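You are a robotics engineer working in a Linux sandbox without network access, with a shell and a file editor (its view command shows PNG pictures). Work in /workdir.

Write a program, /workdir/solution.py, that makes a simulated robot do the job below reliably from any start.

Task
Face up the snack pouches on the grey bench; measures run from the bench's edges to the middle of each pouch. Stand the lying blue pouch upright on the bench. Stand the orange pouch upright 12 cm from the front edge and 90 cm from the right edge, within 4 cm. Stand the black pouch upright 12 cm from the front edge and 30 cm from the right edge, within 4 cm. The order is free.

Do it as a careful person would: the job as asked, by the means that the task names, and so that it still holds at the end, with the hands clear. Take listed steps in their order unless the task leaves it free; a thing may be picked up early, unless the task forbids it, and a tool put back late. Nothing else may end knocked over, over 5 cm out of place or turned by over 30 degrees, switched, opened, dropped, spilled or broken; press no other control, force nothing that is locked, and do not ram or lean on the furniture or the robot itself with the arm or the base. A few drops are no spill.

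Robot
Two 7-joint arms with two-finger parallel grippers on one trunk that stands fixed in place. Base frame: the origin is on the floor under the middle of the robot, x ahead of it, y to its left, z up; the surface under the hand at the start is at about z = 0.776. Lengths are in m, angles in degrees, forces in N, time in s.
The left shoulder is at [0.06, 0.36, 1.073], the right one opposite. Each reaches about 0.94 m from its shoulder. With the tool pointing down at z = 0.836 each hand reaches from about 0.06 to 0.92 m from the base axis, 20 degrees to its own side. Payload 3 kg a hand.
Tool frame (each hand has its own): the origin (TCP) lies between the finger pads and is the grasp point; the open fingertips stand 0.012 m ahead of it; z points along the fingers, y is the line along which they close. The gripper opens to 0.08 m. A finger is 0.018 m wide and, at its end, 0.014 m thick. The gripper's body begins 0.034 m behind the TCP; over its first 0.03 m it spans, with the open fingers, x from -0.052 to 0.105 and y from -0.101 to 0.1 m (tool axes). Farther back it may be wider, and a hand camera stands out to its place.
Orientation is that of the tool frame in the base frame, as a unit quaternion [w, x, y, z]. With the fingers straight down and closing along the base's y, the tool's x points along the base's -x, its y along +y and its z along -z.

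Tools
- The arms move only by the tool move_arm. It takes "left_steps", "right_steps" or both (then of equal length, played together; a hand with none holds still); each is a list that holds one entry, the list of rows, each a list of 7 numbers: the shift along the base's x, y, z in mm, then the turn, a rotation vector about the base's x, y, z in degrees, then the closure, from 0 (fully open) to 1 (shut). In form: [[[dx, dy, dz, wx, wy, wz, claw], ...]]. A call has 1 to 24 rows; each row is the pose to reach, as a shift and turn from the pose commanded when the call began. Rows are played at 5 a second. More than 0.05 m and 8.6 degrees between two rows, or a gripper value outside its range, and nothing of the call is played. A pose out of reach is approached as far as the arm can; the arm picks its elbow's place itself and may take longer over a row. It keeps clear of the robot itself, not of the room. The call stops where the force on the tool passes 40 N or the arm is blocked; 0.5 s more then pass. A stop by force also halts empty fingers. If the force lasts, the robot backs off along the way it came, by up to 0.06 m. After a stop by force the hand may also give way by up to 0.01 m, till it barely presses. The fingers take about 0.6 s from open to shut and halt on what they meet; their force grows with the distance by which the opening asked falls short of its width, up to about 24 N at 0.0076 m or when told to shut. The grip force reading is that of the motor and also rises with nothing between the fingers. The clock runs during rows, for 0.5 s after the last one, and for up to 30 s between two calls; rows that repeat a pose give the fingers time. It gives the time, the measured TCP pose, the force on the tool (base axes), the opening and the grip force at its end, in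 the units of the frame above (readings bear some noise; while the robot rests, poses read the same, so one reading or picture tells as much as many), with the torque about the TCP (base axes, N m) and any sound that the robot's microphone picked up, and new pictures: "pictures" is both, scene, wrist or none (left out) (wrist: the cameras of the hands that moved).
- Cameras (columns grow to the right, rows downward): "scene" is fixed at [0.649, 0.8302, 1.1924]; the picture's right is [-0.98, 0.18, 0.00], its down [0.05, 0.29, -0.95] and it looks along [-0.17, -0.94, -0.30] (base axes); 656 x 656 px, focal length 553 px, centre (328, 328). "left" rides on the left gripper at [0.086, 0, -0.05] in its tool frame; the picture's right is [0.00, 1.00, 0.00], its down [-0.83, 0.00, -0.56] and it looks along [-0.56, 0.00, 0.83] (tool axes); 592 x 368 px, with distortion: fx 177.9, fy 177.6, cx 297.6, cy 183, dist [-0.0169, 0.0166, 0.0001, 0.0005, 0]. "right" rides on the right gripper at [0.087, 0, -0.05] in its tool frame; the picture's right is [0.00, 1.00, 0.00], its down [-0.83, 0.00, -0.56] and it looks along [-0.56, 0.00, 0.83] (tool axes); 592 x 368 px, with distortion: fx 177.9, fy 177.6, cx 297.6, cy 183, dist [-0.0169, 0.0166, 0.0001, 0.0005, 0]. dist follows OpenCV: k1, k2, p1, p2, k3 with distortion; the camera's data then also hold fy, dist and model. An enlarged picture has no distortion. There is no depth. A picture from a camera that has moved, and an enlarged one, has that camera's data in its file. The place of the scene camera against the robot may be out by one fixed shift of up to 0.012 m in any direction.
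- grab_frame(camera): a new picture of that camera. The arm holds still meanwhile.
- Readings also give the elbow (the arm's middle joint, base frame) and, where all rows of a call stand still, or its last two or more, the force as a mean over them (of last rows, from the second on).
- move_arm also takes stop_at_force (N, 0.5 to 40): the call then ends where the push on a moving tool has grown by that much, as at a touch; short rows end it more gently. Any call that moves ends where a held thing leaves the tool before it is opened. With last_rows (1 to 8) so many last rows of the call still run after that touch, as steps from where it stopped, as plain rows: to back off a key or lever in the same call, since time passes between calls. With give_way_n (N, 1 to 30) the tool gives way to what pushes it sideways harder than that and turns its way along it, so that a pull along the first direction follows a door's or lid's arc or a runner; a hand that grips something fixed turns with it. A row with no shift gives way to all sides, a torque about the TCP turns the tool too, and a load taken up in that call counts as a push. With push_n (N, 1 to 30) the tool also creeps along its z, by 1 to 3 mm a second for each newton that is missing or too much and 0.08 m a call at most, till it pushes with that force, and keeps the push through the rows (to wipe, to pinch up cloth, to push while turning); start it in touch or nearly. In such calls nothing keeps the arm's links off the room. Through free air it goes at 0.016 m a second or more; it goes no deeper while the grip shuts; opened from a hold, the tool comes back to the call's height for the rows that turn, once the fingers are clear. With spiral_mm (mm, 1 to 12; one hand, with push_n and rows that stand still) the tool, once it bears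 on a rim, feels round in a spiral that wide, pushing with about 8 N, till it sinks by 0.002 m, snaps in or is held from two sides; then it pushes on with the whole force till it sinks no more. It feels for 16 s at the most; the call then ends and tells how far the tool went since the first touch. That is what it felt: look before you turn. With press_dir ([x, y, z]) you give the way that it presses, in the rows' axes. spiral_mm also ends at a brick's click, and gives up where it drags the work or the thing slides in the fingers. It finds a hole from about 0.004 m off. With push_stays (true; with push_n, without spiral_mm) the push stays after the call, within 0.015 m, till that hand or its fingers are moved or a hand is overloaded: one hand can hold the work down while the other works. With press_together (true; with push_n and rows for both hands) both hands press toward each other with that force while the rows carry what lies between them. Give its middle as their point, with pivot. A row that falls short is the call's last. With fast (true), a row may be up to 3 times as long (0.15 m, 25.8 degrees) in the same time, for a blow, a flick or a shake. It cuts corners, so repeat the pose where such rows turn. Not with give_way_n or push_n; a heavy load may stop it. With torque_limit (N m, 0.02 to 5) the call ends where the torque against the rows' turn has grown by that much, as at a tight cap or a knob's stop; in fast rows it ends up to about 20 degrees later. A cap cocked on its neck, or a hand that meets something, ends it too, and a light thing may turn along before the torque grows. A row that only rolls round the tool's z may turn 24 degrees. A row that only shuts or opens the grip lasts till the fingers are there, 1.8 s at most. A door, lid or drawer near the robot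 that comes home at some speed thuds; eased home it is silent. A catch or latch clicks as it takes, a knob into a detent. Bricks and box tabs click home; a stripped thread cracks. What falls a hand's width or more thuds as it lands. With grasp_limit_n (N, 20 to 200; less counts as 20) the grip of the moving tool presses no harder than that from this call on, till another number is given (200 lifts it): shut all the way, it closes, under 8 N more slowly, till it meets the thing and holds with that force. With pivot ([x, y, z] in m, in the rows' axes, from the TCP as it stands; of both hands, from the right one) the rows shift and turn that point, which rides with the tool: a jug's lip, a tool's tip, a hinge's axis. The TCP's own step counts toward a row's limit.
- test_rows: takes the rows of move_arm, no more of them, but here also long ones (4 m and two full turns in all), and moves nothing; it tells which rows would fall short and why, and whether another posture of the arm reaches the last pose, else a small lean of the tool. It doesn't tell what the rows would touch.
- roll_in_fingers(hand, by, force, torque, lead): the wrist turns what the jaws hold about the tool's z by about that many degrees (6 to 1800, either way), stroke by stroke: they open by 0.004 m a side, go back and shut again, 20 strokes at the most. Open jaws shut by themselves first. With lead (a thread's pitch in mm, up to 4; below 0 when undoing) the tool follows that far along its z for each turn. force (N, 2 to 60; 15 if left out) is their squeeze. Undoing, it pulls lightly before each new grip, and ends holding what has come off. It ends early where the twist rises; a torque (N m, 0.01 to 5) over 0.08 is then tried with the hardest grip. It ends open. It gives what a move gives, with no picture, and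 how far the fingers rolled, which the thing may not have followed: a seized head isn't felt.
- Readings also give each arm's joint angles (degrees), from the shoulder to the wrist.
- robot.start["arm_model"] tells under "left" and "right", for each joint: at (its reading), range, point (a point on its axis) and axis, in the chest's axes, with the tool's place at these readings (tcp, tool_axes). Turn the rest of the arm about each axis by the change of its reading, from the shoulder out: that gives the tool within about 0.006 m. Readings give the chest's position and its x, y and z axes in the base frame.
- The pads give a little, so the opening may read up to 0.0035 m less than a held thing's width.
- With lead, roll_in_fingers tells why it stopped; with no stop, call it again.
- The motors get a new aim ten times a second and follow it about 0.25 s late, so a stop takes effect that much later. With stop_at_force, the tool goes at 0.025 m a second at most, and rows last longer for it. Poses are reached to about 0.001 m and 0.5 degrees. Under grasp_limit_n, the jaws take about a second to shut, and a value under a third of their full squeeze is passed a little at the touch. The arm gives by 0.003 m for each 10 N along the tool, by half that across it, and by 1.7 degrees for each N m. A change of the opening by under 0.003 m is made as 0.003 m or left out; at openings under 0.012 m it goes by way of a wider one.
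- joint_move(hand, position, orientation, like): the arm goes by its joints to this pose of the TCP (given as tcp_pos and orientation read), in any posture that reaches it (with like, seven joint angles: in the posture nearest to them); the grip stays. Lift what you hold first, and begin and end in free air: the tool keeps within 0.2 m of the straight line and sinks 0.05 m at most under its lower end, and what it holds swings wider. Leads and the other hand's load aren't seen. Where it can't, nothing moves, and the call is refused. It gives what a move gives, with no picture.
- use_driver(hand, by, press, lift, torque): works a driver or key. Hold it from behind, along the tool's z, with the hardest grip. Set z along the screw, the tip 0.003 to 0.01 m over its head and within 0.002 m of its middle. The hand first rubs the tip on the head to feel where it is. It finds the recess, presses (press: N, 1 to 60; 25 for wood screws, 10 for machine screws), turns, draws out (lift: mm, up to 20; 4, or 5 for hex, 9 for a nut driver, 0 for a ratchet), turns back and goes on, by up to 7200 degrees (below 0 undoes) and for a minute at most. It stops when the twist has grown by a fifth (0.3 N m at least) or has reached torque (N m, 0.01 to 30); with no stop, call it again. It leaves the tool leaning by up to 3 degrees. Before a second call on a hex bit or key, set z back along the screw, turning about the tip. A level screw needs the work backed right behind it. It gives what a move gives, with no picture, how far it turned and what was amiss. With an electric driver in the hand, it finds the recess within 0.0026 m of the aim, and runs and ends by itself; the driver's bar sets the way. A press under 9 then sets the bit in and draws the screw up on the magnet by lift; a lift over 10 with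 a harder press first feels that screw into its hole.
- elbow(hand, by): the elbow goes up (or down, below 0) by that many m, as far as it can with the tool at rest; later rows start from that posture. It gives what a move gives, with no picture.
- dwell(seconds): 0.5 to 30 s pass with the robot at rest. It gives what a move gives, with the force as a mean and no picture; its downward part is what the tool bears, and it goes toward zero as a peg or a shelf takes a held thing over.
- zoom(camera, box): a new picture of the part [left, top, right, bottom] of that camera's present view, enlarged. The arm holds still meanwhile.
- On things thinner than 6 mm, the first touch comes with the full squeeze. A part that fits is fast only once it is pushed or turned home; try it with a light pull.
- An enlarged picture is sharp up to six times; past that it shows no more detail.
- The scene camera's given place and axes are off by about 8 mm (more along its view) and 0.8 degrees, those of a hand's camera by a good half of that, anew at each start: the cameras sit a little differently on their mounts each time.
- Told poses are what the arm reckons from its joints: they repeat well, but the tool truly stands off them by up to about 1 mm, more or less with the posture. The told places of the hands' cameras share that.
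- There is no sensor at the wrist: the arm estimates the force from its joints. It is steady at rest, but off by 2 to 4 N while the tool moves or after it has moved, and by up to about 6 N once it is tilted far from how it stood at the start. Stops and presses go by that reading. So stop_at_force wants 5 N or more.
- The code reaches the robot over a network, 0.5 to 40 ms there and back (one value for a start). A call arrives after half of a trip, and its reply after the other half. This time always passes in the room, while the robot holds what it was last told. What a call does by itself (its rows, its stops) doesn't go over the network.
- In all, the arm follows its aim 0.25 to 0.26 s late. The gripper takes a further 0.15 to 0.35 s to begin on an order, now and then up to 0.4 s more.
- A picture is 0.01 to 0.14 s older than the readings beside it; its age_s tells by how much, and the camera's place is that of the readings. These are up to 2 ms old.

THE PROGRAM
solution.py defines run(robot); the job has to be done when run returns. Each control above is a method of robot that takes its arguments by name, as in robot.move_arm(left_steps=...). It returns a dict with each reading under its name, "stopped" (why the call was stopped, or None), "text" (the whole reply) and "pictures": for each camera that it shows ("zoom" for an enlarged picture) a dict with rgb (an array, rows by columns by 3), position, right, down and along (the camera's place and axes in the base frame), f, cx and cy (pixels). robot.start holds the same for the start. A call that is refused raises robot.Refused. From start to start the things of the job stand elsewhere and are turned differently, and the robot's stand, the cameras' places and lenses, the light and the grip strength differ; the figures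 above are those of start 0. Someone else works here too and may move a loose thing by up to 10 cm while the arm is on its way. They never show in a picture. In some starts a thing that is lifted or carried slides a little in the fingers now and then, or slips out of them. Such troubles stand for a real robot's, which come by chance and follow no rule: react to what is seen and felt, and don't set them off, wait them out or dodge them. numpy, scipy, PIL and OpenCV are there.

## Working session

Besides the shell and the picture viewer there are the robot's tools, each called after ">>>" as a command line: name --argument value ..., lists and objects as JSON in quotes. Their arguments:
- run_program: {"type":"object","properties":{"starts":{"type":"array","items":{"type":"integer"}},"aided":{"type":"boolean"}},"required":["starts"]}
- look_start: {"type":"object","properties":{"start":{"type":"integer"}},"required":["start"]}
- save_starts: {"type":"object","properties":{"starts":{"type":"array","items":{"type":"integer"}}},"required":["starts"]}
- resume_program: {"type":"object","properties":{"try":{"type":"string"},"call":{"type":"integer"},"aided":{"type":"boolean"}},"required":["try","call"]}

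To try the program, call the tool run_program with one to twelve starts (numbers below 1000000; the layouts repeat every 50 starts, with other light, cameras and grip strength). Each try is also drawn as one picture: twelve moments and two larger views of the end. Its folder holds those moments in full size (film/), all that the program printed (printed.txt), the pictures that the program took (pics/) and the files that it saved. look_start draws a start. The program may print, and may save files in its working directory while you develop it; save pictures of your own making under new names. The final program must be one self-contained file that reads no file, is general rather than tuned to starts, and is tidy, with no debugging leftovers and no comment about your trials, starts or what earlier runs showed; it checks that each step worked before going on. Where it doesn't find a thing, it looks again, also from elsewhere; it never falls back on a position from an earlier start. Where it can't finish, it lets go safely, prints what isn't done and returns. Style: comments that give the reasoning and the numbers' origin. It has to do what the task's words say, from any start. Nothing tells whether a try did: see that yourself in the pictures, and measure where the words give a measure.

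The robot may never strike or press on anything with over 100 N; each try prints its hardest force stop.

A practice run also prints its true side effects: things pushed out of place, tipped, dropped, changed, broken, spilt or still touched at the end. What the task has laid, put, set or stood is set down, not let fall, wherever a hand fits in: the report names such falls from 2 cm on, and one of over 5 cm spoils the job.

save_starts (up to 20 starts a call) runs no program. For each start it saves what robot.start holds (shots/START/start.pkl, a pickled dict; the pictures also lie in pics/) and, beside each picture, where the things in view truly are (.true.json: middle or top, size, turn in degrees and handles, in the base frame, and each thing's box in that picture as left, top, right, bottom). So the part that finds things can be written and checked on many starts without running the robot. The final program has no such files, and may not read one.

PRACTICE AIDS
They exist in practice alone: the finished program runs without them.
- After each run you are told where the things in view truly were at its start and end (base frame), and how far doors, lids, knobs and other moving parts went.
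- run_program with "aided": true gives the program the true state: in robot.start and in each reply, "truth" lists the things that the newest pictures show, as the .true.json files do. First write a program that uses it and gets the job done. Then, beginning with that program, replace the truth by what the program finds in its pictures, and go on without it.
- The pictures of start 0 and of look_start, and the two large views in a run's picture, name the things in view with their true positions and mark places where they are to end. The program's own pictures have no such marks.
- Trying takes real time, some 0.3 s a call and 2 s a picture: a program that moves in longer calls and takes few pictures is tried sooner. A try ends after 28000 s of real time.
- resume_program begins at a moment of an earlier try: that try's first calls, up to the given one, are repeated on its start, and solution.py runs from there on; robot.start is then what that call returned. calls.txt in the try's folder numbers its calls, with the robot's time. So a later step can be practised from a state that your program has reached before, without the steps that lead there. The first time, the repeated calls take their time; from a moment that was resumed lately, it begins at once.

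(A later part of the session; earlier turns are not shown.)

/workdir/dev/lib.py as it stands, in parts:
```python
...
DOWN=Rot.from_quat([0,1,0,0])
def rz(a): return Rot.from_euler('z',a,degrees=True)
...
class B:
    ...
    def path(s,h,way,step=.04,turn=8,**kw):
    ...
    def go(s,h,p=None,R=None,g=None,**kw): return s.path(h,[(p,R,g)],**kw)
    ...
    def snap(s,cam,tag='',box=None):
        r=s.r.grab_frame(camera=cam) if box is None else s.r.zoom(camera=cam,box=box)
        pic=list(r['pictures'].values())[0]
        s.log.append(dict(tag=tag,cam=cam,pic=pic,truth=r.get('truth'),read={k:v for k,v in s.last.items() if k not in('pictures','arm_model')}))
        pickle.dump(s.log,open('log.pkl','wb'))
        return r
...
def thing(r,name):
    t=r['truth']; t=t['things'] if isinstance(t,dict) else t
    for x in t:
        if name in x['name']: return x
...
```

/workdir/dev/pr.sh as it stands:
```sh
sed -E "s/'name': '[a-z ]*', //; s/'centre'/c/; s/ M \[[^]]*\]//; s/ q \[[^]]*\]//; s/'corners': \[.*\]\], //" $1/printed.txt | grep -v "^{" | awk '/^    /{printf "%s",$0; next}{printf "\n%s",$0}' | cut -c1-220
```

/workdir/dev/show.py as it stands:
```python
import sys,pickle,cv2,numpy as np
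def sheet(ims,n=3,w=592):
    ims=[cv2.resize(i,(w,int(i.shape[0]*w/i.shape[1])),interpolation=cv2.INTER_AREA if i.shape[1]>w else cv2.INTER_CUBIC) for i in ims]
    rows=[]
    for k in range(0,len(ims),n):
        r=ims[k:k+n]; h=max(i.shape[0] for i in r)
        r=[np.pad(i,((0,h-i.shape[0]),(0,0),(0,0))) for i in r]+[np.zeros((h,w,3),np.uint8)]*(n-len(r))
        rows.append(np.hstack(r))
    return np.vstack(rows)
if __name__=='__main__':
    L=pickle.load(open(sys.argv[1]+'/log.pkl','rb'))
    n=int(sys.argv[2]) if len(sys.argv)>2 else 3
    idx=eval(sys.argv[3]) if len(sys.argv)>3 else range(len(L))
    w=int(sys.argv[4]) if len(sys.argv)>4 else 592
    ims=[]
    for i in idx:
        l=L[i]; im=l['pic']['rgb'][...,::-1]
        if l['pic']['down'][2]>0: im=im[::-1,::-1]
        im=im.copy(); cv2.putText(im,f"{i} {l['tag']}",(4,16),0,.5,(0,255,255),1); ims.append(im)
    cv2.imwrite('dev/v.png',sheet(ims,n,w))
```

View /workdir/dev/v.png

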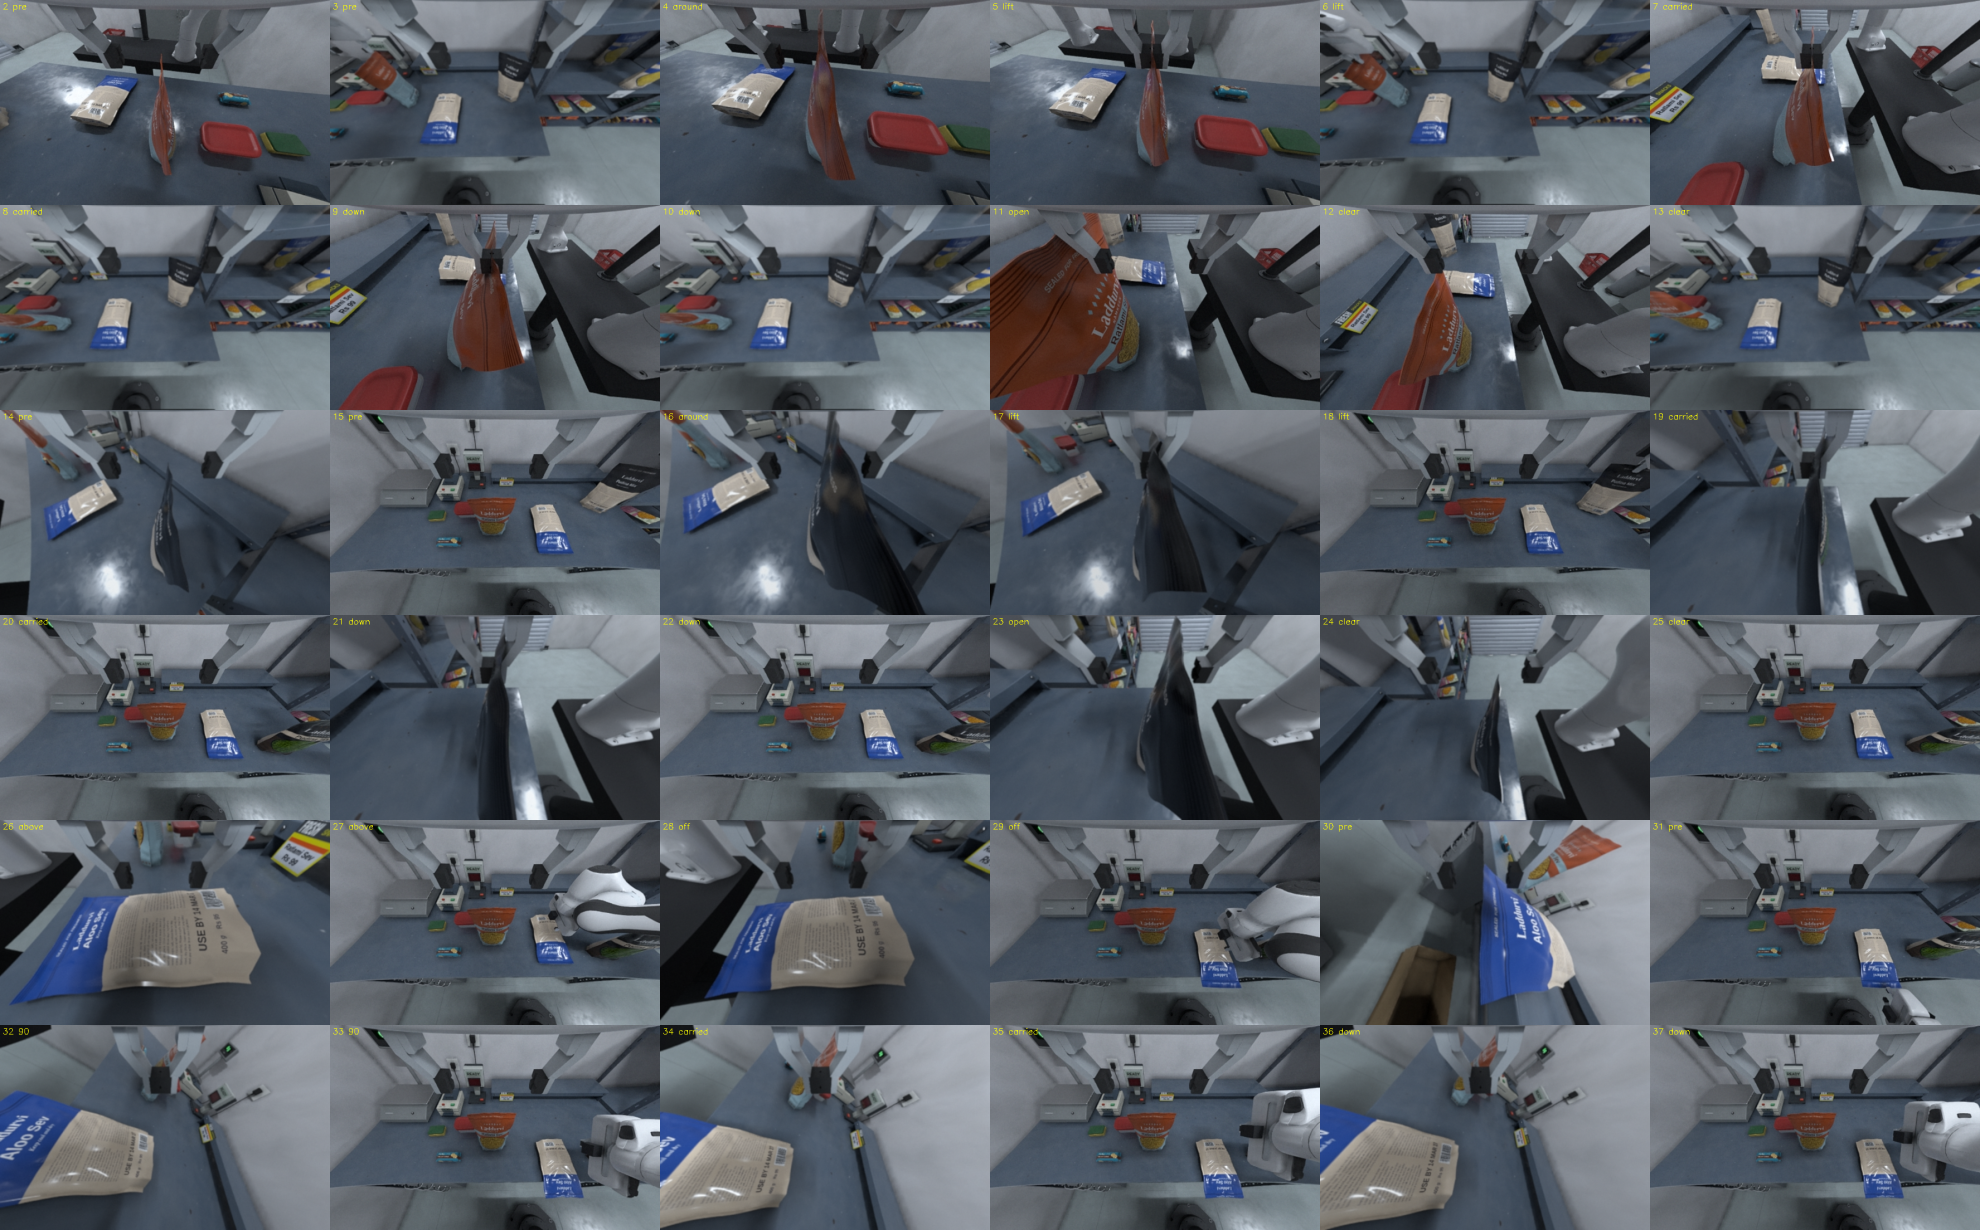

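```bash
cd /workdir; grep -E "^(off|pre|shut|90)" runs/008_start4/printed.txt | tail -4; tail -32 runs/008_start4/calls.txt | head -14;  bash dev/pr.sh runs/008_start3; bash dev/pr.sh runs/008_start5
```

```text
off t 70.0 p [0.4782, 0.0303, 0.9122] F [1.1, 0.2, -1.6] M [-0.19, 0.19, -0.04] w 0.055 0.2 q [55.1, 16.7, -12.3, 122.3, 5.3, 41.3, -50.7]
pre t 73.4 p [0.2725, 0.0316, 0.7903] F [1.9, 1.1, 0.2] M [-0.27, 0.13, -0.01] w 0.049 0.1 q [91.4, 24.4, -15.3, 142.1, -90.4, 46.9, 72.8]
shut t 80.6 p [0.3332, 0.0309, 0.7913] F [1.6, 0.2, 1.6] M [-0.2, -0.01, -0.09] w 0.002 9.4 q [87.8, 26.6, -20.3, 138.8, -96.9, 42.3, 72.2]
90 t 85.0 p [0.4417, 0.0319, 1.0128] F [1.5, -1.1, -0.3] M [-0.17, 0.07, -0.01] w 0.0 0.1 q [77.7, -2.4, -27.6, 136.6, -64.6, 35.3, 11.9]
56 63.2 s grab_frame
57 63.2 s grab_frame
58 64.0 s move_arm
59 66.0 s move_arm
60 68.9 s move_arm
61 70.0 s move_arm
62 70.0 s grab_frame
63 70.1 s grab_frame
64 72.0 s move_arm
65 73.4 s move_arm
66 73.4 s grab_frame
67 73.5 s grab_frame
68 74.9 s move_arm
69 80.6 s move_arm

survey t 3.9 p [0.4793, -0.2606, 1.2789] F [-1.2, -1.0, -2.0] w 0.0799 0.1    {c: [0.649, 0.03, 0.814], 'size': [0.185, 0.076, 0.283], 'yaw': -90.0, 'tilt': 90, 'foot_top_z': [0.776, 0.852]}
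0 -55.0 every row is in reach
pre t 7.5 p [0.7879, 0.2558, 1.1064] F [0.3, -0.4, -0.4] w 0.0799 0.1    {c: [0.788, 0.256, 0.917], 'size': [0.185, 0.08, 0.283], 'yaw': -55.0, 'tilt': 0, 'foot_top_z': [0.776, 1.059]}
around t 8.9 p [0.788, 0.2556, 1.0375] F [0.9, 0.4, 0.1] w 0.0799 0.0    {c: [0.788, 0.256, 0.917], 'size': [0.185, 0.08, 0.283], 'yaw': -55.0, 'tilt': 0, 'foot_top_z': [0.776, 1.059]}
shut t 10.9 p [0.7881, 0.2558, 1.0371] F [-0.2, 0.2, -0.4] w 0.0018 28.8
lift t 11.8 p [0.7878, 0.2558, 1.0617] F [0.9, -0.4, -2.9] w 0.0018 28.7    {c: [0.788, 0.253, 0.935], 'top_z': 1.079}
carried t 17.3 p [0.57, 0.36, 1.0618] F [1.5, 1.2, -4.7] w 0.0018 28.9    {c: [0.57, 0.368, 0.937], 'top_z': 1.084}
down t 18.9 p [0.5705, 0.3605, 1.0375] F [0.0, -0.8, 0.5] w 0.0014 29.0    {c: [0.571, 0.368, 0.918], 'top_z': 1.065}
open t 21.4 p [0.5703, 0.3603, 1.0365] F [-0.1, -0.4, 0.8] w 0.0796 0.1    {c: [0.572, 0.371, 0.917], 'top_z': 1.059}
clear t 23.0 p [0.5697, 0.3602, 1.1165] F [0.2, -0.7, -1.5] w 0.0796 0.1    {c: [0.572, 0.371, 0.917], 'top_z': 1.059}
0 49.0 right hand would fall short: row 2 (row 2: the arm is stretched; short by 0.017 m and 1.0 degrees; another posture of the arm reaches the last pose)
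8 49.0 every row is in reach
pre t 29.7 p [0.8277, -0.2315, 1.1085] F [-1.5, -1.2, 0.4] w 0.0799 0.0    {c: [0.828, -0.232, 0.917], 'size': [0.185, 0.078, 0.282], 'yaw': -131.0, 'tilt': 0, 'foot_top_z': [0.776, 1.058]}
around t 31.1 p [0.8283, -0.2317, 1.0371] F [-0.3, -2.1, -1.5] w 0.0799 0.0    {c: [0.828, -0.232, 0.917], 'size': [0.185, 0.078, 0.282], 'yaw': -131.0, 'tilt': 0, 'foot_top_z': [0.776, 1.058]}
shut t 32.9 p [0.8282, -0.2317, 1.0371] F [-0.6, -2.1, -1.3] w 0.0018 28.8
lift t 33.8 p [0.8282, -0.2317, 1.0615] F [0.5, -1.5, -4.3] w 0.0014 29.4    {c: [0.831, -0.236, 0.931], 'top_z': 1.078}
carried t 39.3 p [0.57, -0.2403, 1.062] F [0.2, 0.4, -3.6] w 0.0007 27.7    {c: [0.613, -0.228, 0.92], 'top_z': 1.07}
down t 41.0 p [0.5698, -0.2405, 1.0368] F [-0.2, 0.3, -0.1] w 0.0007 28.5    {c: [0.621, -0.226, 0.915], 'top_z': 1.045}
open t 43.4 p [0.5698, -0.2405, 1.0366] F [-0.3, 0.0, -1.4] w 0.0799 0.0    {c: [0.659, -0.217, 0.917], 'top_z': 1.059}
clear t 45.0 p [0.5701, -0.2408, 1.1167] F [0.1, -0.7, -1.4] w 0.0799 0.0    {c: [0.658, -0.217, 0.917], 'top_z': 1.058}
above t 53.7 p [0.6891, 0.0302, 0.8997] F [-0.6, 0.0, -0.2] w 0.0547 0.1    {c: [0.595, 0.006, 0.814], 'size': [0.185, 0.076, 0.283], 'yaw': -90.0, 'tilt': 90, 'foot_top_z': [0.776, 0.852]}
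STOP right 0.0247 stopped in row 2 (right hand): the force on the tool changed by as much as was asked; the commanded pose now lies on the row's line, as far along as the tool got
off t 59.3 p [0.5781, 0.0057, 0.9132] F [0.7, -1.7, -1.2] w 0.0547 0.0    {c: [0.543, 0.006, 0.799], 'top_z': 0.848}
pre t 62.7 p [0.3728, 0.0047, 0.7868] F [-0.5, -2.5, 1.5] w 0.049 0.0    {c: [0.543, 0.006, 0.799], 'top_z': 0.848}
shut t 70.8 p [0.433, 0.0047, 0.7869] F [0.2, -2.4, 4.0] w 0.004 5.6
90 t 79.0 p [0.722, 0.0045, 1.0648] F [-0.7, -1.0, -3.2] w 0.0011 28.7    {c: [0.714, 0.007, 0.923], 'top_z': 1.072}
carried t 82.9 p [0.5694, 0.0595, 1.0651] F [0.9, -0.5, -4.1] w 0.0011 29.4    {c: [0.569, 0.063, 0.921], 'top_z': 1.073}
down t 85.1 p [0.5695, 0.0595, 1.0379] F [-0.4, -1.3, 1.1] w 0.0018 28.9    {c: [0.567, 0.062, 0.916], 'top_z': 1.059}
open t 87.9 p [0.5693, 0.0593, 1.0363] F [0.2, -0.7, -0.1] w 0.0796 0.0
clear t 89.5 p [0.5695, 0.0587, 1.1152] F [0.0, -0.9, -1.0] w 0.0796 0.0    {c: [0.558, 0.06, 0.916], 'top_z': 1.058}
final t 92.6 p [0.4791, -0.2614, 1.2788] F [0.2, -1.3, -1.9] w 0.0796 0.0    {c: [0.558, 0.06, 0.916], 'top_z': 1.058}

survey t 3.9 p [0.4299, -0.31, 1.2799] F [-0.9, 0.1, 0.7] w 0.08 0.0    {c: [0.599, -0.02, 0.814], 'size': [0.185, 0.076, 0.283], 'yaw': -90.0, 'tilt': 90, 'foot_top_z': [0.776, 0.852]}
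0 -32.0 every row is in reach
pre t 6.7 p [0.6636, 0.248, 1.108] F [0.2, 0.5, 1.9] w 0.08 0.0    {c: [0.664, 0.248, 0.917], 'size': [0.185, 0.08, 0.283], 'yaw': 148.0, 'tilt': 0, 'foot_top_z': [0.776, 1.059]}
around t 8.0 p [0.6637, 0.2479, 1.0365] F [-1.3, -2.7, 1.5] w 0.08 0.0    {c: [0.664, 0.248, 0.917], 'size': [0.185, 0.08, 0.283], 'yaw': 148.0, 'tilt': 0, 'foot_top_z': [0.776, 1.059]}
shut t 9.8 p [0.6637, 0.2478, 1.037] F [-0.8, -2.6, 1.4] w 0.0016 41.1
lift t 10.7 p [0.6635, 0.2478, 1.0625] F [-1.3, -1.7, -5.4] w 0.0015 40.6    {c: [0.662, 0.248, 0.92], 'top_z': 1.069}
carried t 17.2 p [0.5199, 0.3102, 1.0623] F [2.3, 0.4, -2.9] w 0.001 39.4    {c: [0.545, 0.333, 0.922], 'top_z': 1.069}
down t 18.7 p [0.5198, 0.3098, 1.0379] F [-0.3, 0.0, 1.0] w 0.0015 41.1    {c: [0.547, 0.334, 0.915], 'top_z': 1.061}
open t 21.0 p [0.5195, 0.31, 1.036] F [-0.4, 0.1, -3.3] w 0.0795 0.1    {c: [0.58, 0.354, 0.918], 'top_z': 1.056}
clear t 22.6 p [0.5199, 0.31, 1.1173] F [-0.1, -0.7, -1.2] w 0.0796 0.0    {c: [0.602, 0.315, 0.917], 'top_z': 1.058}
0 162.0 every row is in reach
pre t 31.7 p [0.7751, -0.4897, 1.1067] F [-0.3, -0.2, 0.1] w 0.08 0.2    {c: [0.775, -0.49, 0.917], 'size': [0.185, 0.078, 0.282], 'yaw': -18.0, 'tilt': 0, 'foot_top_z': [0.776, 1.058]}
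around t 33.1 p [0.7745, -0.4893, 1.0369] F [0.3, 0.1, 2.4] w 0.08 0.1    {c: [0.775, -0.49, 0.917], 'size': [0.185, 0.078, 0.282], 'yaw': -18.0, 'tilt': 0, 'foot_top_z': [0.776, 1.058]}
shut t 34.7 p [0.7751, -0.4899, 1.0369] F [0.4, 0.5, 0.9] w 0.0015 41.1
lift t 35.6 p [0.7748, -0.4899, 1.06] F [-0.4, 1.3, -3.6] w 0.0013 40.7    {c: [0.779, -0.49, 0.922], 'top_z': 1.069}
carried t 42.4 p [0.5206, -0.2896, 1.062] F [-0.5, -1.4, -0.6] w 0.0016 40.9    {c: [0.53, -0.327, 0.923], 'top_z': 1.081}
down t 44.0 p [0.5203, -0.2897, 1.038] F [-1.0, -0.2, 1.4] w 0.0014 41.0    {c: [0.533, -0.329, 0.916], 'top_z': 1.074}
open t 46.3 p [0.5202, -0.2897, 1.0368] F [-1.1, -0.2, 0.0] w 0.08 0.1    {c: [0.533, -0.355, 0.917], 'top_z': 1.059}
clear t 47.9 p [0.5195, -0.2895, 1.1171] F [1.2, 0.7, -0.1] w 0.08 0.2    {c: [0.534, -0.355, 0.917], 'top_z': 1.059}
above t 56.3 p [0.6393, -0.0198, 0.9003] F [-1.7, -0.8, 0.2] w 0.055 0.0    {c: [0.576, 0.028, 0.814], 'size': [0.185, 0.076, 0.283], 'yaw': -92.0, 'tilt': 90, 'foot_top_z': [0.776, 0.852]}
STOP right 0.0238 stopped in row 2 (right hand): the force on the tool changed by as much as was asked; the commanded pose now lies on the row's line, as far along as the tool got
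off t 62.5 p [0.5274, 0.0279, 0.9124] F [1.0, 0.6, 0.9] w 0.055 0.1    {c: [0.483, 0.055, 0.799], 'top_z': 0.848}
STOP right 0.035 stopped in row 5 (right hand): the force on the tool passed its limit at 40 N (the readings are from after the stop); the commanded pose is now the measured one
pre t 66.3 p [0.4173, -0.0321, 0.8141] F [-1.3, 1.1, 3.5] w 0.0486 0.0    {c: [0.483, 0.055, 0.799], 'top_z': 0.848}
STOP right 0.0812 stopped in row 3 (right hand): the force on the tool passed its limit at 40 N (the readings are from after the stop); the commanded pose is now the measured one
shut t 69.1 p [0.4235, -0.0318, 0.8143] F [-2.7, 0.6, -0.3] w 0.0 31.4
STOP right 0.0137 None
90 t 77.8 p [0.7769, -0.0314, 1.0643] F [-0.2, 0.4, 0.2] w 0.0 31.6    {c: [0.499, 0.061, 0.799], 'top_z': 0.848}
carried t 83.1 p [0.5198, 0.0105, 1.0678] F [-1.1, 0.6, 0.7] w 0.0 31.6    {c: [0.499, 0.061, 0.799], 'top_z': 0.848}
down t 85.1 p [0.5202, 0.0105, 1.0376] F [0.2, 0.0, 0.6] w 0.0 31.9    {c: [0.499, 0.061, 0.799], 'top_z': 0.848}
open t 87.9 p [0.5203, 0.0105, 1.0377] F [0.2, 0.0, 0.6] w 0.08 0.0
clear t 89.4 p [0.5197, 0.0104, 1.1174] F [-1.1, 0.4, 0.4] w 0.08 0.1    {c: [0.499, 0.061, 0.799], 'top_z': 0.848}
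final t 92.5 p [0.4291, -0.31, 1.2804] F [-0.7, 0.3, 0.9] w 0.08 0.1    {c: [0.499, 0.061, 0.799], 'top_z': 0.848}
```

View /workdir/runs/008_start5/film.png

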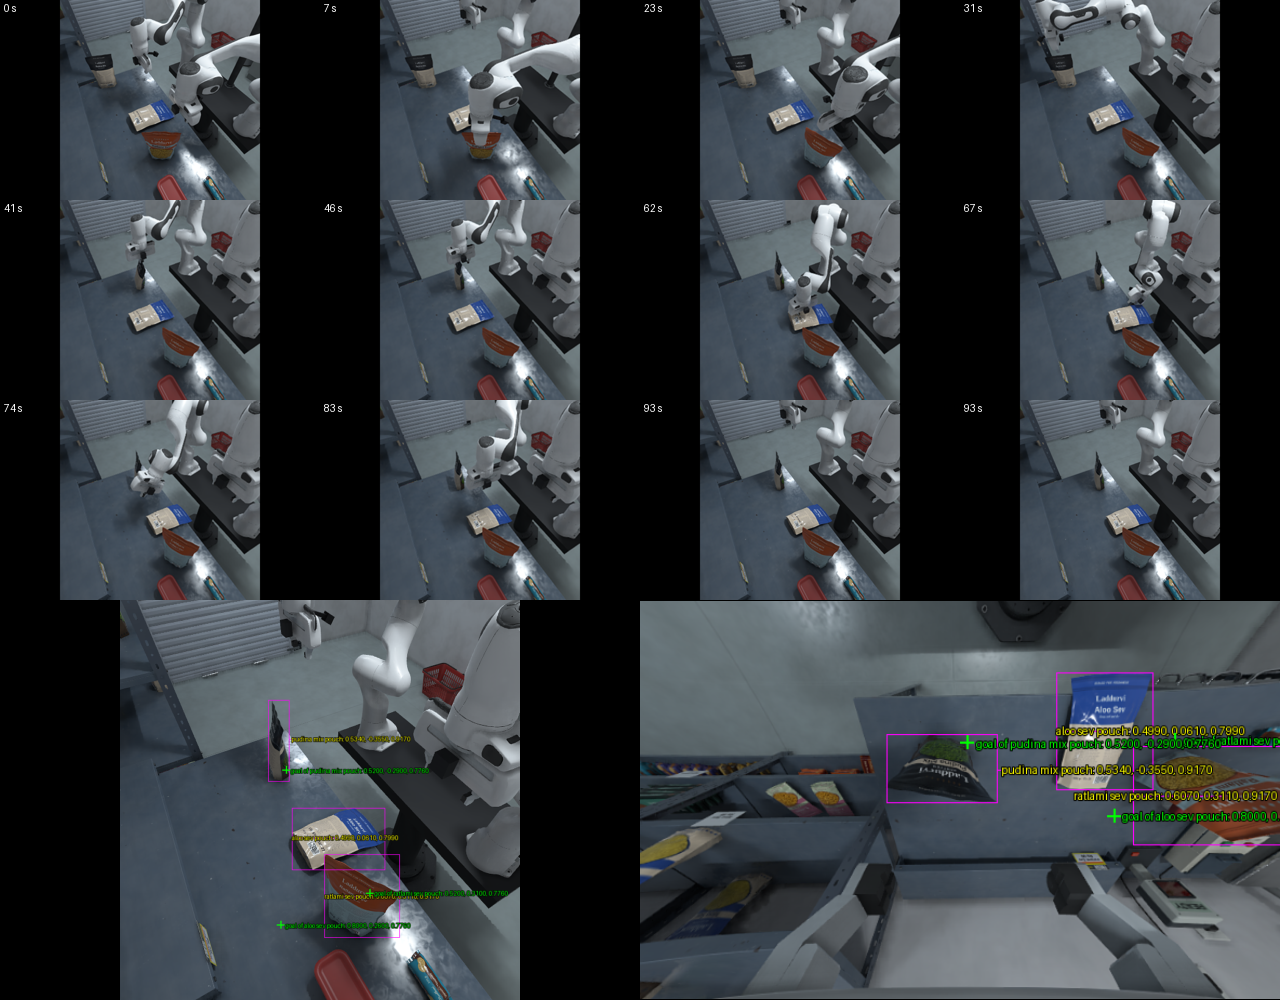

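```bash
cd /workdir; cat > dev/e6.py <<'E'
def run(robot):
    b=B(robot); Z=.776
    b.go('left',[0.45,0.33,1.25],DOWN); b.go('right',[0.45,-0.33,1.25],DOWN)
    for h,name,sg in(('left','ratlami',-1),('right','pudina',1)):
        t=thing(b.snap(h),name); c=np.array(t['centre'])
        a=(t['yaw']+180+90)%180-90
        R=rz(a)*DOWN; u=R.apply([1.,0,0])
        b.go(h,[c[0],c[1],1.12],R); b.snap(h)
        for depth,off in((.010,0),(.016,0),(.022,0),(.028,0),(.022,.008),(.022,-.008),(.016,.012)):
            t=thing(b.last,name); c=np.array(t['centre'])
            P=np.array([c[0],c[1],1.059-depth])+off*u
            b.go(h,P,g=.3,step=.02); t0=b.last['t']
            b.go(h,g=1); l=b.last
            s=f"{name} d {depth} off {off} shut {l['t']-t0:.1f}s w {l[h+'_width']} f {l[h+'_grip_force']} Fz {l[h+'_ft_force'][2]} |"
            for z in(P[2]+.012,1.065,1.09,1.09,1.09):
                b.path(h,[([P[0],P[1],z],None,None)]+[(None,None,None)]*(1 if z<1.09 else 6),step=.01); l=b.last; t=thing(l,name)
                s+=f" ({(t.get('top_z',0)-l[h+'_tcp_pos'][2])*1e3:.0f},{(l[h+'_tcp_pos'][2]-t['centre'][2])*1e3:.0f} w{l[h+'_width']*1e3:.1f} F{l[h+'_ft_force'][2]})"
            if off==0: b.snap(h,f'{depth}')
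            b.path(h,[([P[0],P[1],1.045],None,None)]+[(None,None,None)]*2,step=.006); l=b.last
            s+=f" down F{l[h+'_ft_force'][2]}"
            b.go(h,g=.3); b.go(h,[P[0],P[1],1.09],step=.02); t=thing(b.last,name)
            print(s,np.round((np.array(t['centre'])-c)*1e3),t.get('top_z'))
        b.go(h,[0.45,-sg*0.33,1.25],DOWN)
E
cat dev/lib.py dev/e6.py > solution.py
```

```text
(no output)
```

>>> run_program --starts '[2,8]' --aided true

```text
start 2: the program ran to its end; ended at 239 s after 158 calls; force stops 0; side effects: none; picture: runs/009_start2/film.png
truly, at the start (base frame, m): aloo sev pouch middle [0.549, 0.08, 0.814], turned -90.0 degrees; filling bench top [0.75, 0.36, 0.776], turned -90.0 degrees; ratlami sev pouch middle [0.713, 0.31, 0.917], turned 178.0 degrees; pudina mix pouch middle [0.727, -0.144, 0.917], turned 19.0 degrees; vanilla round pack middle [0.47, 0.65, 0.798], turned -90.0 degrees; lid middle [0.675, 0.565, 0.835], turned -88.0 degrees
truly, at the end (base frame, m): aloo sev pouch middle [0.549, 0.08, 0.814], turned -90.0 degrees; filling bench top [0.75, 0.36, 0.776], turned -90.0 degrees; ratlami sev pouch middle [0.702, 0.304, 0.917]; pudina mix pouch middle [0.718, -0.184, 0.917]
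truly, parts that move: scanner clear key slides from 0 (shut) to 3 (open) mm: -0 at the start, -0 to -0 on the way, -0 at the end; print key slides from 0 (shut) to 3 (open) mm: -0 at the start, -0 to -0 on the way, -0 at the end
 (6,137 w1.8 F0.0) (5,146 w1.7 F-1.4) (4,155 w1.7 F-4.4) (4,156 w1.7 F-4.3) (4,155 w1.7 F-4.5) down F1.9 [-5. -3.  0.] 1.057
ratlami d 0.022 off 0 shut 1.5s w 0.0 f 17.3 Fz 1.2 | (9,132 w0.0 F0.1) (-5,148 w0.0 F1.6) (-32,173 w0.0 F0.0) (-32,173 w0.0 F0.0) (-32,173 w0.0 F0.0) down F2.2 [ 1.  3. -1.] 1.047
ratlami d 0.028 off 0 shut 1.3s w 0.0015 f 22.4 Fz -0.3 | (18,124 w1.5 F-1.5) (14,129 w1.5 F-4.3) (15,132 w1.5 F-5.6) (13,134 w1.3 F-5.9) (13,136 w0.7 F-5.9) down F-0.5 [ 4. -2.  1.] 1.055
ratlami d 0.022 off 0.008 shut 1.3s w 0.002 f 20.0 Fz 0.9 | (18,128 w1.8 F-3.0) (6,146 w1.7 F-2.7) (6,148 w1.5 F-4.0) (6,148 w1.5 F-4.0) (7,147 w1.5 F-4.1) down F1.2 [-11.  -1.   0.] 1.058
ratlami d 0.022 off -0.008 shut 1.3s w 0.002 f 22.3 Fz -0.9 | (15,129 w1.8 F-3.0) (9,145 w1.8 F-2.1) (6,152 w1.3 F-4.5) (6,154 w1.3 F-4.6) (6,155 w1.3 F-4.6) down F2.4 [ 7. -1.  0.] 1.059
ratlami d 0.016 off 0.012 shut 1.5s w 0.0015 f 22.1 Fz -0.6 | (10,135 w1.5 F-2.1) (10,141 w1.5 F-2.9) (5,149 w1.8 F-2.9) (5,148 w1.7 F-3.0) (6,148 w1.7 F-2.9) down F2.3 [-23.   1.   0.] 1.059
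STOP right 0.0007 stopped in row 6 (right hand): the held thing left the tool; the commanded pose is now the measured one
pudina d 0.01 off 0 shut 1.3s w 0.0011 f 22.1 Fz 0.5 | (6,142 w1.5 F-1.5) (6,145 w1.7 F-2.3) (-30,174 w0.0 F0.2) (-31,173 w0.0 F0.1) (-31,173 w0.0 F0.1) down F1.2 [ -2. -10.   0.] 1.058
pudina d 0.016 off 0 shut 1.3s w 0.0013 f 22.3 Fz 2.3 | (9,136 w1.3 F-1.3) (7,144 w1.0 F-2.9) (6,147 w1.3 F-3.7) (6,148 w1.3 F-3.7) (6,148 w1.3 F-3.8) down F2.9 [ 0. -5.  0.] 1.058
pudina d 0.022 off 0 shut 1.5s w 0.0018 f 22.4 Fz 1.1 | (18,129 w1.8 F-3.1) (18,131 w1.3 F-3.9) (17,131 w0.0 F-2.8) (17,131 w0.0 F-3.0) (16,132 w0.0 F-2.8) down F0.4 [ 0. -3.  0.] 1.059
pudina d 0.028 off 0 shut 1.7s w 0.0015 f 22.1 Fz 0.9 | (20,124 w1.5 F-0.9) (16,133 w0.0 F-3.5) (22,128 w0.1 F-2.9) (18,131 w0.0 F-3.2) (17,131 w0.0 F-3.1) down F0.7 [ 0. -2.  0.] 1.059
pudina d 0.022 off 0.008 shut 1.2s w 0.0018 f 22.0 Fz 1.6 | (20,127 w1.8 F-2.6) (18,129 w1.8 F-3.5) (17,131 w1.5 F-3.6) (15,132 w1.5 F-3.7) (8,146 w0.6 F-3.9) down F3.6 [-10. -10.   0.] 1.059
pudina d 0.022 off -0.008 shut 1.3s w 0.0018 f 21.6 Fz 2.0 | (22,124 w1.8 F-3.6) (25,122 w1.8 F-3.7) (24,121 w1.8 F-4.6) (28,124 w1.7 F-4.7) (30,123 w1.5 F-4.5) down F-0.6 [18.  2.  0.] 1.059
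pudina d 0.016 off 0.012 shut 1.1s w 0.0015 f 21.8 Fz 1.1 | (10,135 w1.5 F-2.9) (7,142 w1.5 F-3.3) (8,143 w1.5 F-3.8) (10,142 w1.5 F-3.7) (11,142 w1.3 F-3.9) down F1.4 [-16. -11.   0.] 1.059

start 8: the program ran to its end; ended at 234 s after 158 calls; force stops 0; side effects: none; picture: runs/009_start8/film.png
truly, at the start (base frame, m): aloo sev pouch middle [0.549, 0.03, 0.814], turned -90.0 degrees; filling bench top [0.75, 0.31, 0.776], turned -90.0 degrees; ratlami sev pouch middle [0.725, 0.265, 0.917], turned 172.0 degrees; pudina mix pouch middle [0.708, -0.386, 0.917], turned 161.0 degrees; lid middle [0.675, 0.515, 0.835], turned -88.0 degrees; food box middle [0.675, 0.515, 0.806], turned -88.0 degrees
truly, at the end (base frame, m): aloo sev pouch middle [0.549, 0.03, 0.814], turned -90.0 degrees; filling bench top [0.75, 0.31, 0.776], turned -90.0 degrees; ratlami sev pouch middle [0.727, 0.264, 0.917]; pudina mix pouch middle [0.706, -0.346, 0.917]
truly, parts that move: scanner clear key slides from 0 (shut) to 3 (open) mm: -0 at the start, -0 to -0 on the way, -0 at the end; print key slides from 0 (shut) to 3 (open) mm: -0 at the start, -0 to -0 on the way, -0 at the end
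.0012 f 39.5 Fz 0.5 | (6,137 w1.4 F-0.5) (7,145 w1.4 F-1.4) (6,154 w1.0 F-2.4) (6,153 w0.0 F-2.7) (-32,176 w0.0 F1.0) down F1.8 [-4.  2.  0.] 1.059
ratlami d 0.022 off 0 shut 1.7s w 0.0017 f 39.5 Fz 1.5 | (15,129 w1.7 F-3.4) (8,139 w1.2 F-3.9) (7,145 w1.4 F-3.9) (6,146 w1.4 F-4.3) (7,150 w0.7 F-3.7) down F1.6 [5. 0. 0.] 1.059
ratlami d 0.028 off 0 shut 1.3s w 0.0014 f 39.7 Fz 1.1 | (20,123 w1.4 F-1.0) (19,126 w1.7 F-4.0) (17,128 w1.4 F-3.5) (18,128 w1.2 F-3.9) (18,129 w1.4 F-3.5) down F1.2 [0. 0. 0.] 1.059
ratlami d 0.022 off 0.008 shut 1.5s w 0.0017 f 40.0 Fz 1.1 | (21,125 w1.0 F-4.2) (20,130 w1.7 F-2.4) (6,144 w1.2 F-2.8) (6,144 w1.2 F-3.0) (7,149 w1.0 F-2.8) down F3.4 [-24.   2.   0.] 1.059
ratlami d 0.022 off -0.008 shut 1.3s w 0.0019 f 39.7 Fz 0.1 | (17,128 w1.9 F-4.4) (20,128 w1.9 F-3.6) (12,141 w1.4 F-2.7) (13,141 w1.4 F-2.3) (10,143 w1.2 F-3.2) down F1.9 [23. -6.  0.] 1.059
ratlami d 0.016 off 0.012 shut 1.5s w 0.0012 f 40.6 Fz 0.5 | (11,135 w1.2 F-1.5) (8,141 w1.2 F-4.5) (10,142 w1.2 F-2.3) (12,142 w1.4 F-2.1) (7,143 w1.2 F-2.4) down F2.1 [-7.  2.  0.] 1.059
pudina d 0.01 off 0 shut 1.5s w 0.0012 f 39.7 Fz 0.4 | (7,141 w1.4 F-2.4) (6,145 w1.4 F-3.5) (8,153 w0.2 F-4.6) (8,152 w0.5 F-4.1) (6,153 w0.7 F-4.1) down F1.7 [6. 4. 0.] 1.059
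pudina d 0.016 off 0 shut 1.3s w 0.0017 f 40.2 Fz 0.8 | (14,134 w1.0 F-2.9) (9,139 w1.4 F-4.7) (8,141 w0.0 F-4.6) (6,141 w0.0 F-4.9) (7,144 w0.0 F-3.9) down F1.9 [2. 3. 0.] 1.059
pudina d 0.022 off 0 shut 1.3s w 0.0017 f 40.2 Fz 0.3 | (19,129 w1.2 F-3.5) (19,130 w1.4 F-4.8) (20,129 w1.4 F-3.9) (22,129 w1.4 F-4.2) (21,126 w1.4 F-4.0) down F-2.6 [2. 7. 0.] 1.059
pudina d 0.028 off 0 shut 1.5s w 0.0012 f 40.8 Fz 0.2 | (20,124 w1.7 F-2.9) (21,125 w1.4 F-3.9) (21,124 w1.4 F-4.7) (19,125 w1.7 F-4.2) (18,127 w1.7 F-4.5) down F-3.0 [5. 4. 0.] 1.059
STOP right 0.0194 stopped in row 5 (right hand): the held thing left the tool; the commanded pose is now the measured one
pudina d 0.022 off 0.008 shut 1.3s w 0.0017 f 40.3 Fz -0.2 | (16,129 w1.7 F-2.6) (15,136 w1.0 F-4.6) (7,148 w0.5 F-3.5) (1,152 w0.0 F-3.7) (-3,157 w0.0 F-3.5) down F-0.1 [-11.   7.   0.] 1.059
pudina d 0.022 off -0.008 shut 1.3s w 0.0014 f 39.7 Fz 0.6 | (16,128 w1.7 F-3.4) (16,131 w1.4 F-4.5) (6,146 w1.2 F-4.0) (6,149 w1.4 F-4.1) (7,151 w0.5 F-4.0) down F2.6 [9. 2. 0.] 1.059
pudina d 0.016 off 0.012 shut 1.1s w 0.0012 f 39.8 Fz 0.4 | (10,135 w1.2 F-2.7) (10,141 w1.2 F-4.4) (11,141 w1.0 F-4.2) (13,139 w1.0 F-3.9) (9,141 w1.0 F-4.4) down F0.6 [-15.  12.   0.] 1.059
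```

```bash
cd /workdir; python3 dev/show.py runs/009_start2 4 "[2,3,4,5,8,9,10,11]" 480
```

```text
(no output)
```

View /workdir/dev/v.png

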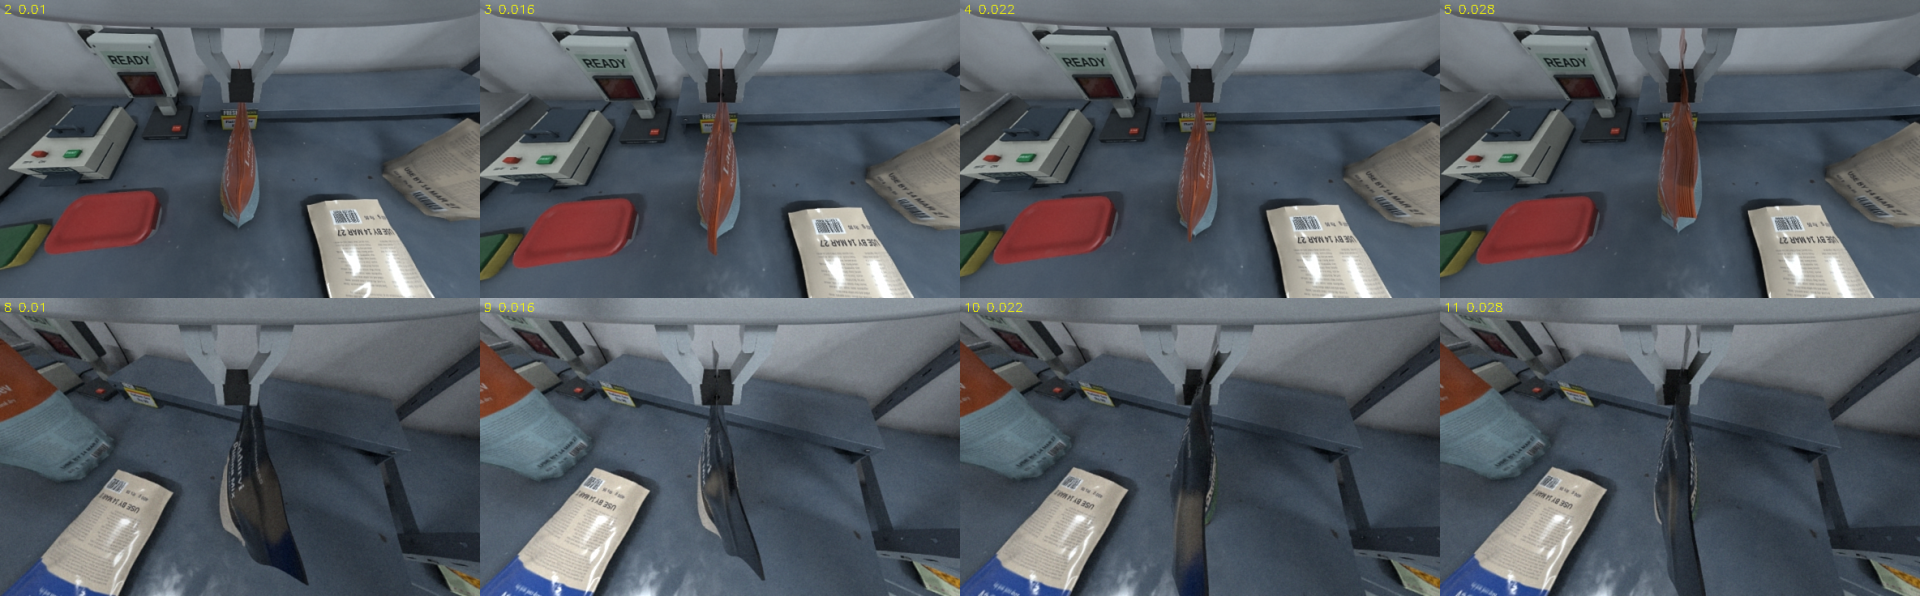

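```bash
cd /workdir; cat > dev/e7.py <<'E'
def run(robot):
    b=B(robot); Z=.776
    b.go('left',[0.45,0.33,1.25],DOWN); b.go('right',[0.45,-0.33,1.25],DOWN)
    xe=thing(robot.start,'aloo')['centre'][0]-.199
    for h,name,sg in(('left','ratlami',-1),('right','pudina',1)):
        t=thing(b.snap(h),name); c=np.array(t['centre'])
        a=(t['yaw']+180+90)%180-90
        R=rz(a)*DOWN
        b.go(h,[c[0],c[1],1.12],R); b.snap(h)
        for k,(depth,lim) in enumerate(((.030,200),(.036,200),(.044,200),(.036,200),(.030,20),(.036,20),(.044,20),(.030,200))):
            t=thing(b.last,name); c=np.array(t['centre'])
            P=np.array([c[0],c[1],1.059-depth])
            b.go(h,[c[0],c[1],1.09],g=.3)
            b.go(h,P,g=.3,step=.02); t0=b.last['t']
            b.go(h,g=1,grasp_limit_n=lim); l=b.last
            s=f"{name} d {depth} lim {lim} shut {l['t']-t0:.1f}s w {l[h+'_width']} f {l[h+'_grip_force']} Fz {l[h+'_ft_force'][2]} |"
            if k in(1,2): b.snap(h,f'{depth} shut')
            G=np.array([xe+(.15 if k%2==0 else .3),c[1],1.085])
            for way in([([P[0],P[1],1.085],None,None)],[(G,None,None)],[(None,None,None)]*8):
                b.path(h,way,step=.015); l=b.last; t=thing(l,name)
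                s+=f" ({(t.get('top_z',0)-l[h+'_tcp_pos'][2])*1e3:.0f},{(l[h+'_tcp_pos'][2]-t['centre'][2])*1e3:.0f} w{l[h+'_width']*1e3:.1f} f{l[h+'_grip_force']:.0f} F{l[h+'_ft_force'][2]})"
            b.path(h,[([G[0],G[1],1.04],None,None)],step=.01); l=b.last
            s+=f" down F{l[h+'_ft_force'][2]}"
            b.go(h,g=.3); b.go(h,[G[0],G[1],1.09],step=.02); t=thing(b.last,name)
            print(s,np.round((np.array(t['centre'])-G)*1e3)[:2],t.get('top_z'))
        b.go(h,[0.45,-sg*0.33,1.25],DOWN)
    b.snap('left');b.snap('right');b.snap('scene')
E
cat dev/lib.py dev/e7.py > solution.py
```

```text
(no output)
```

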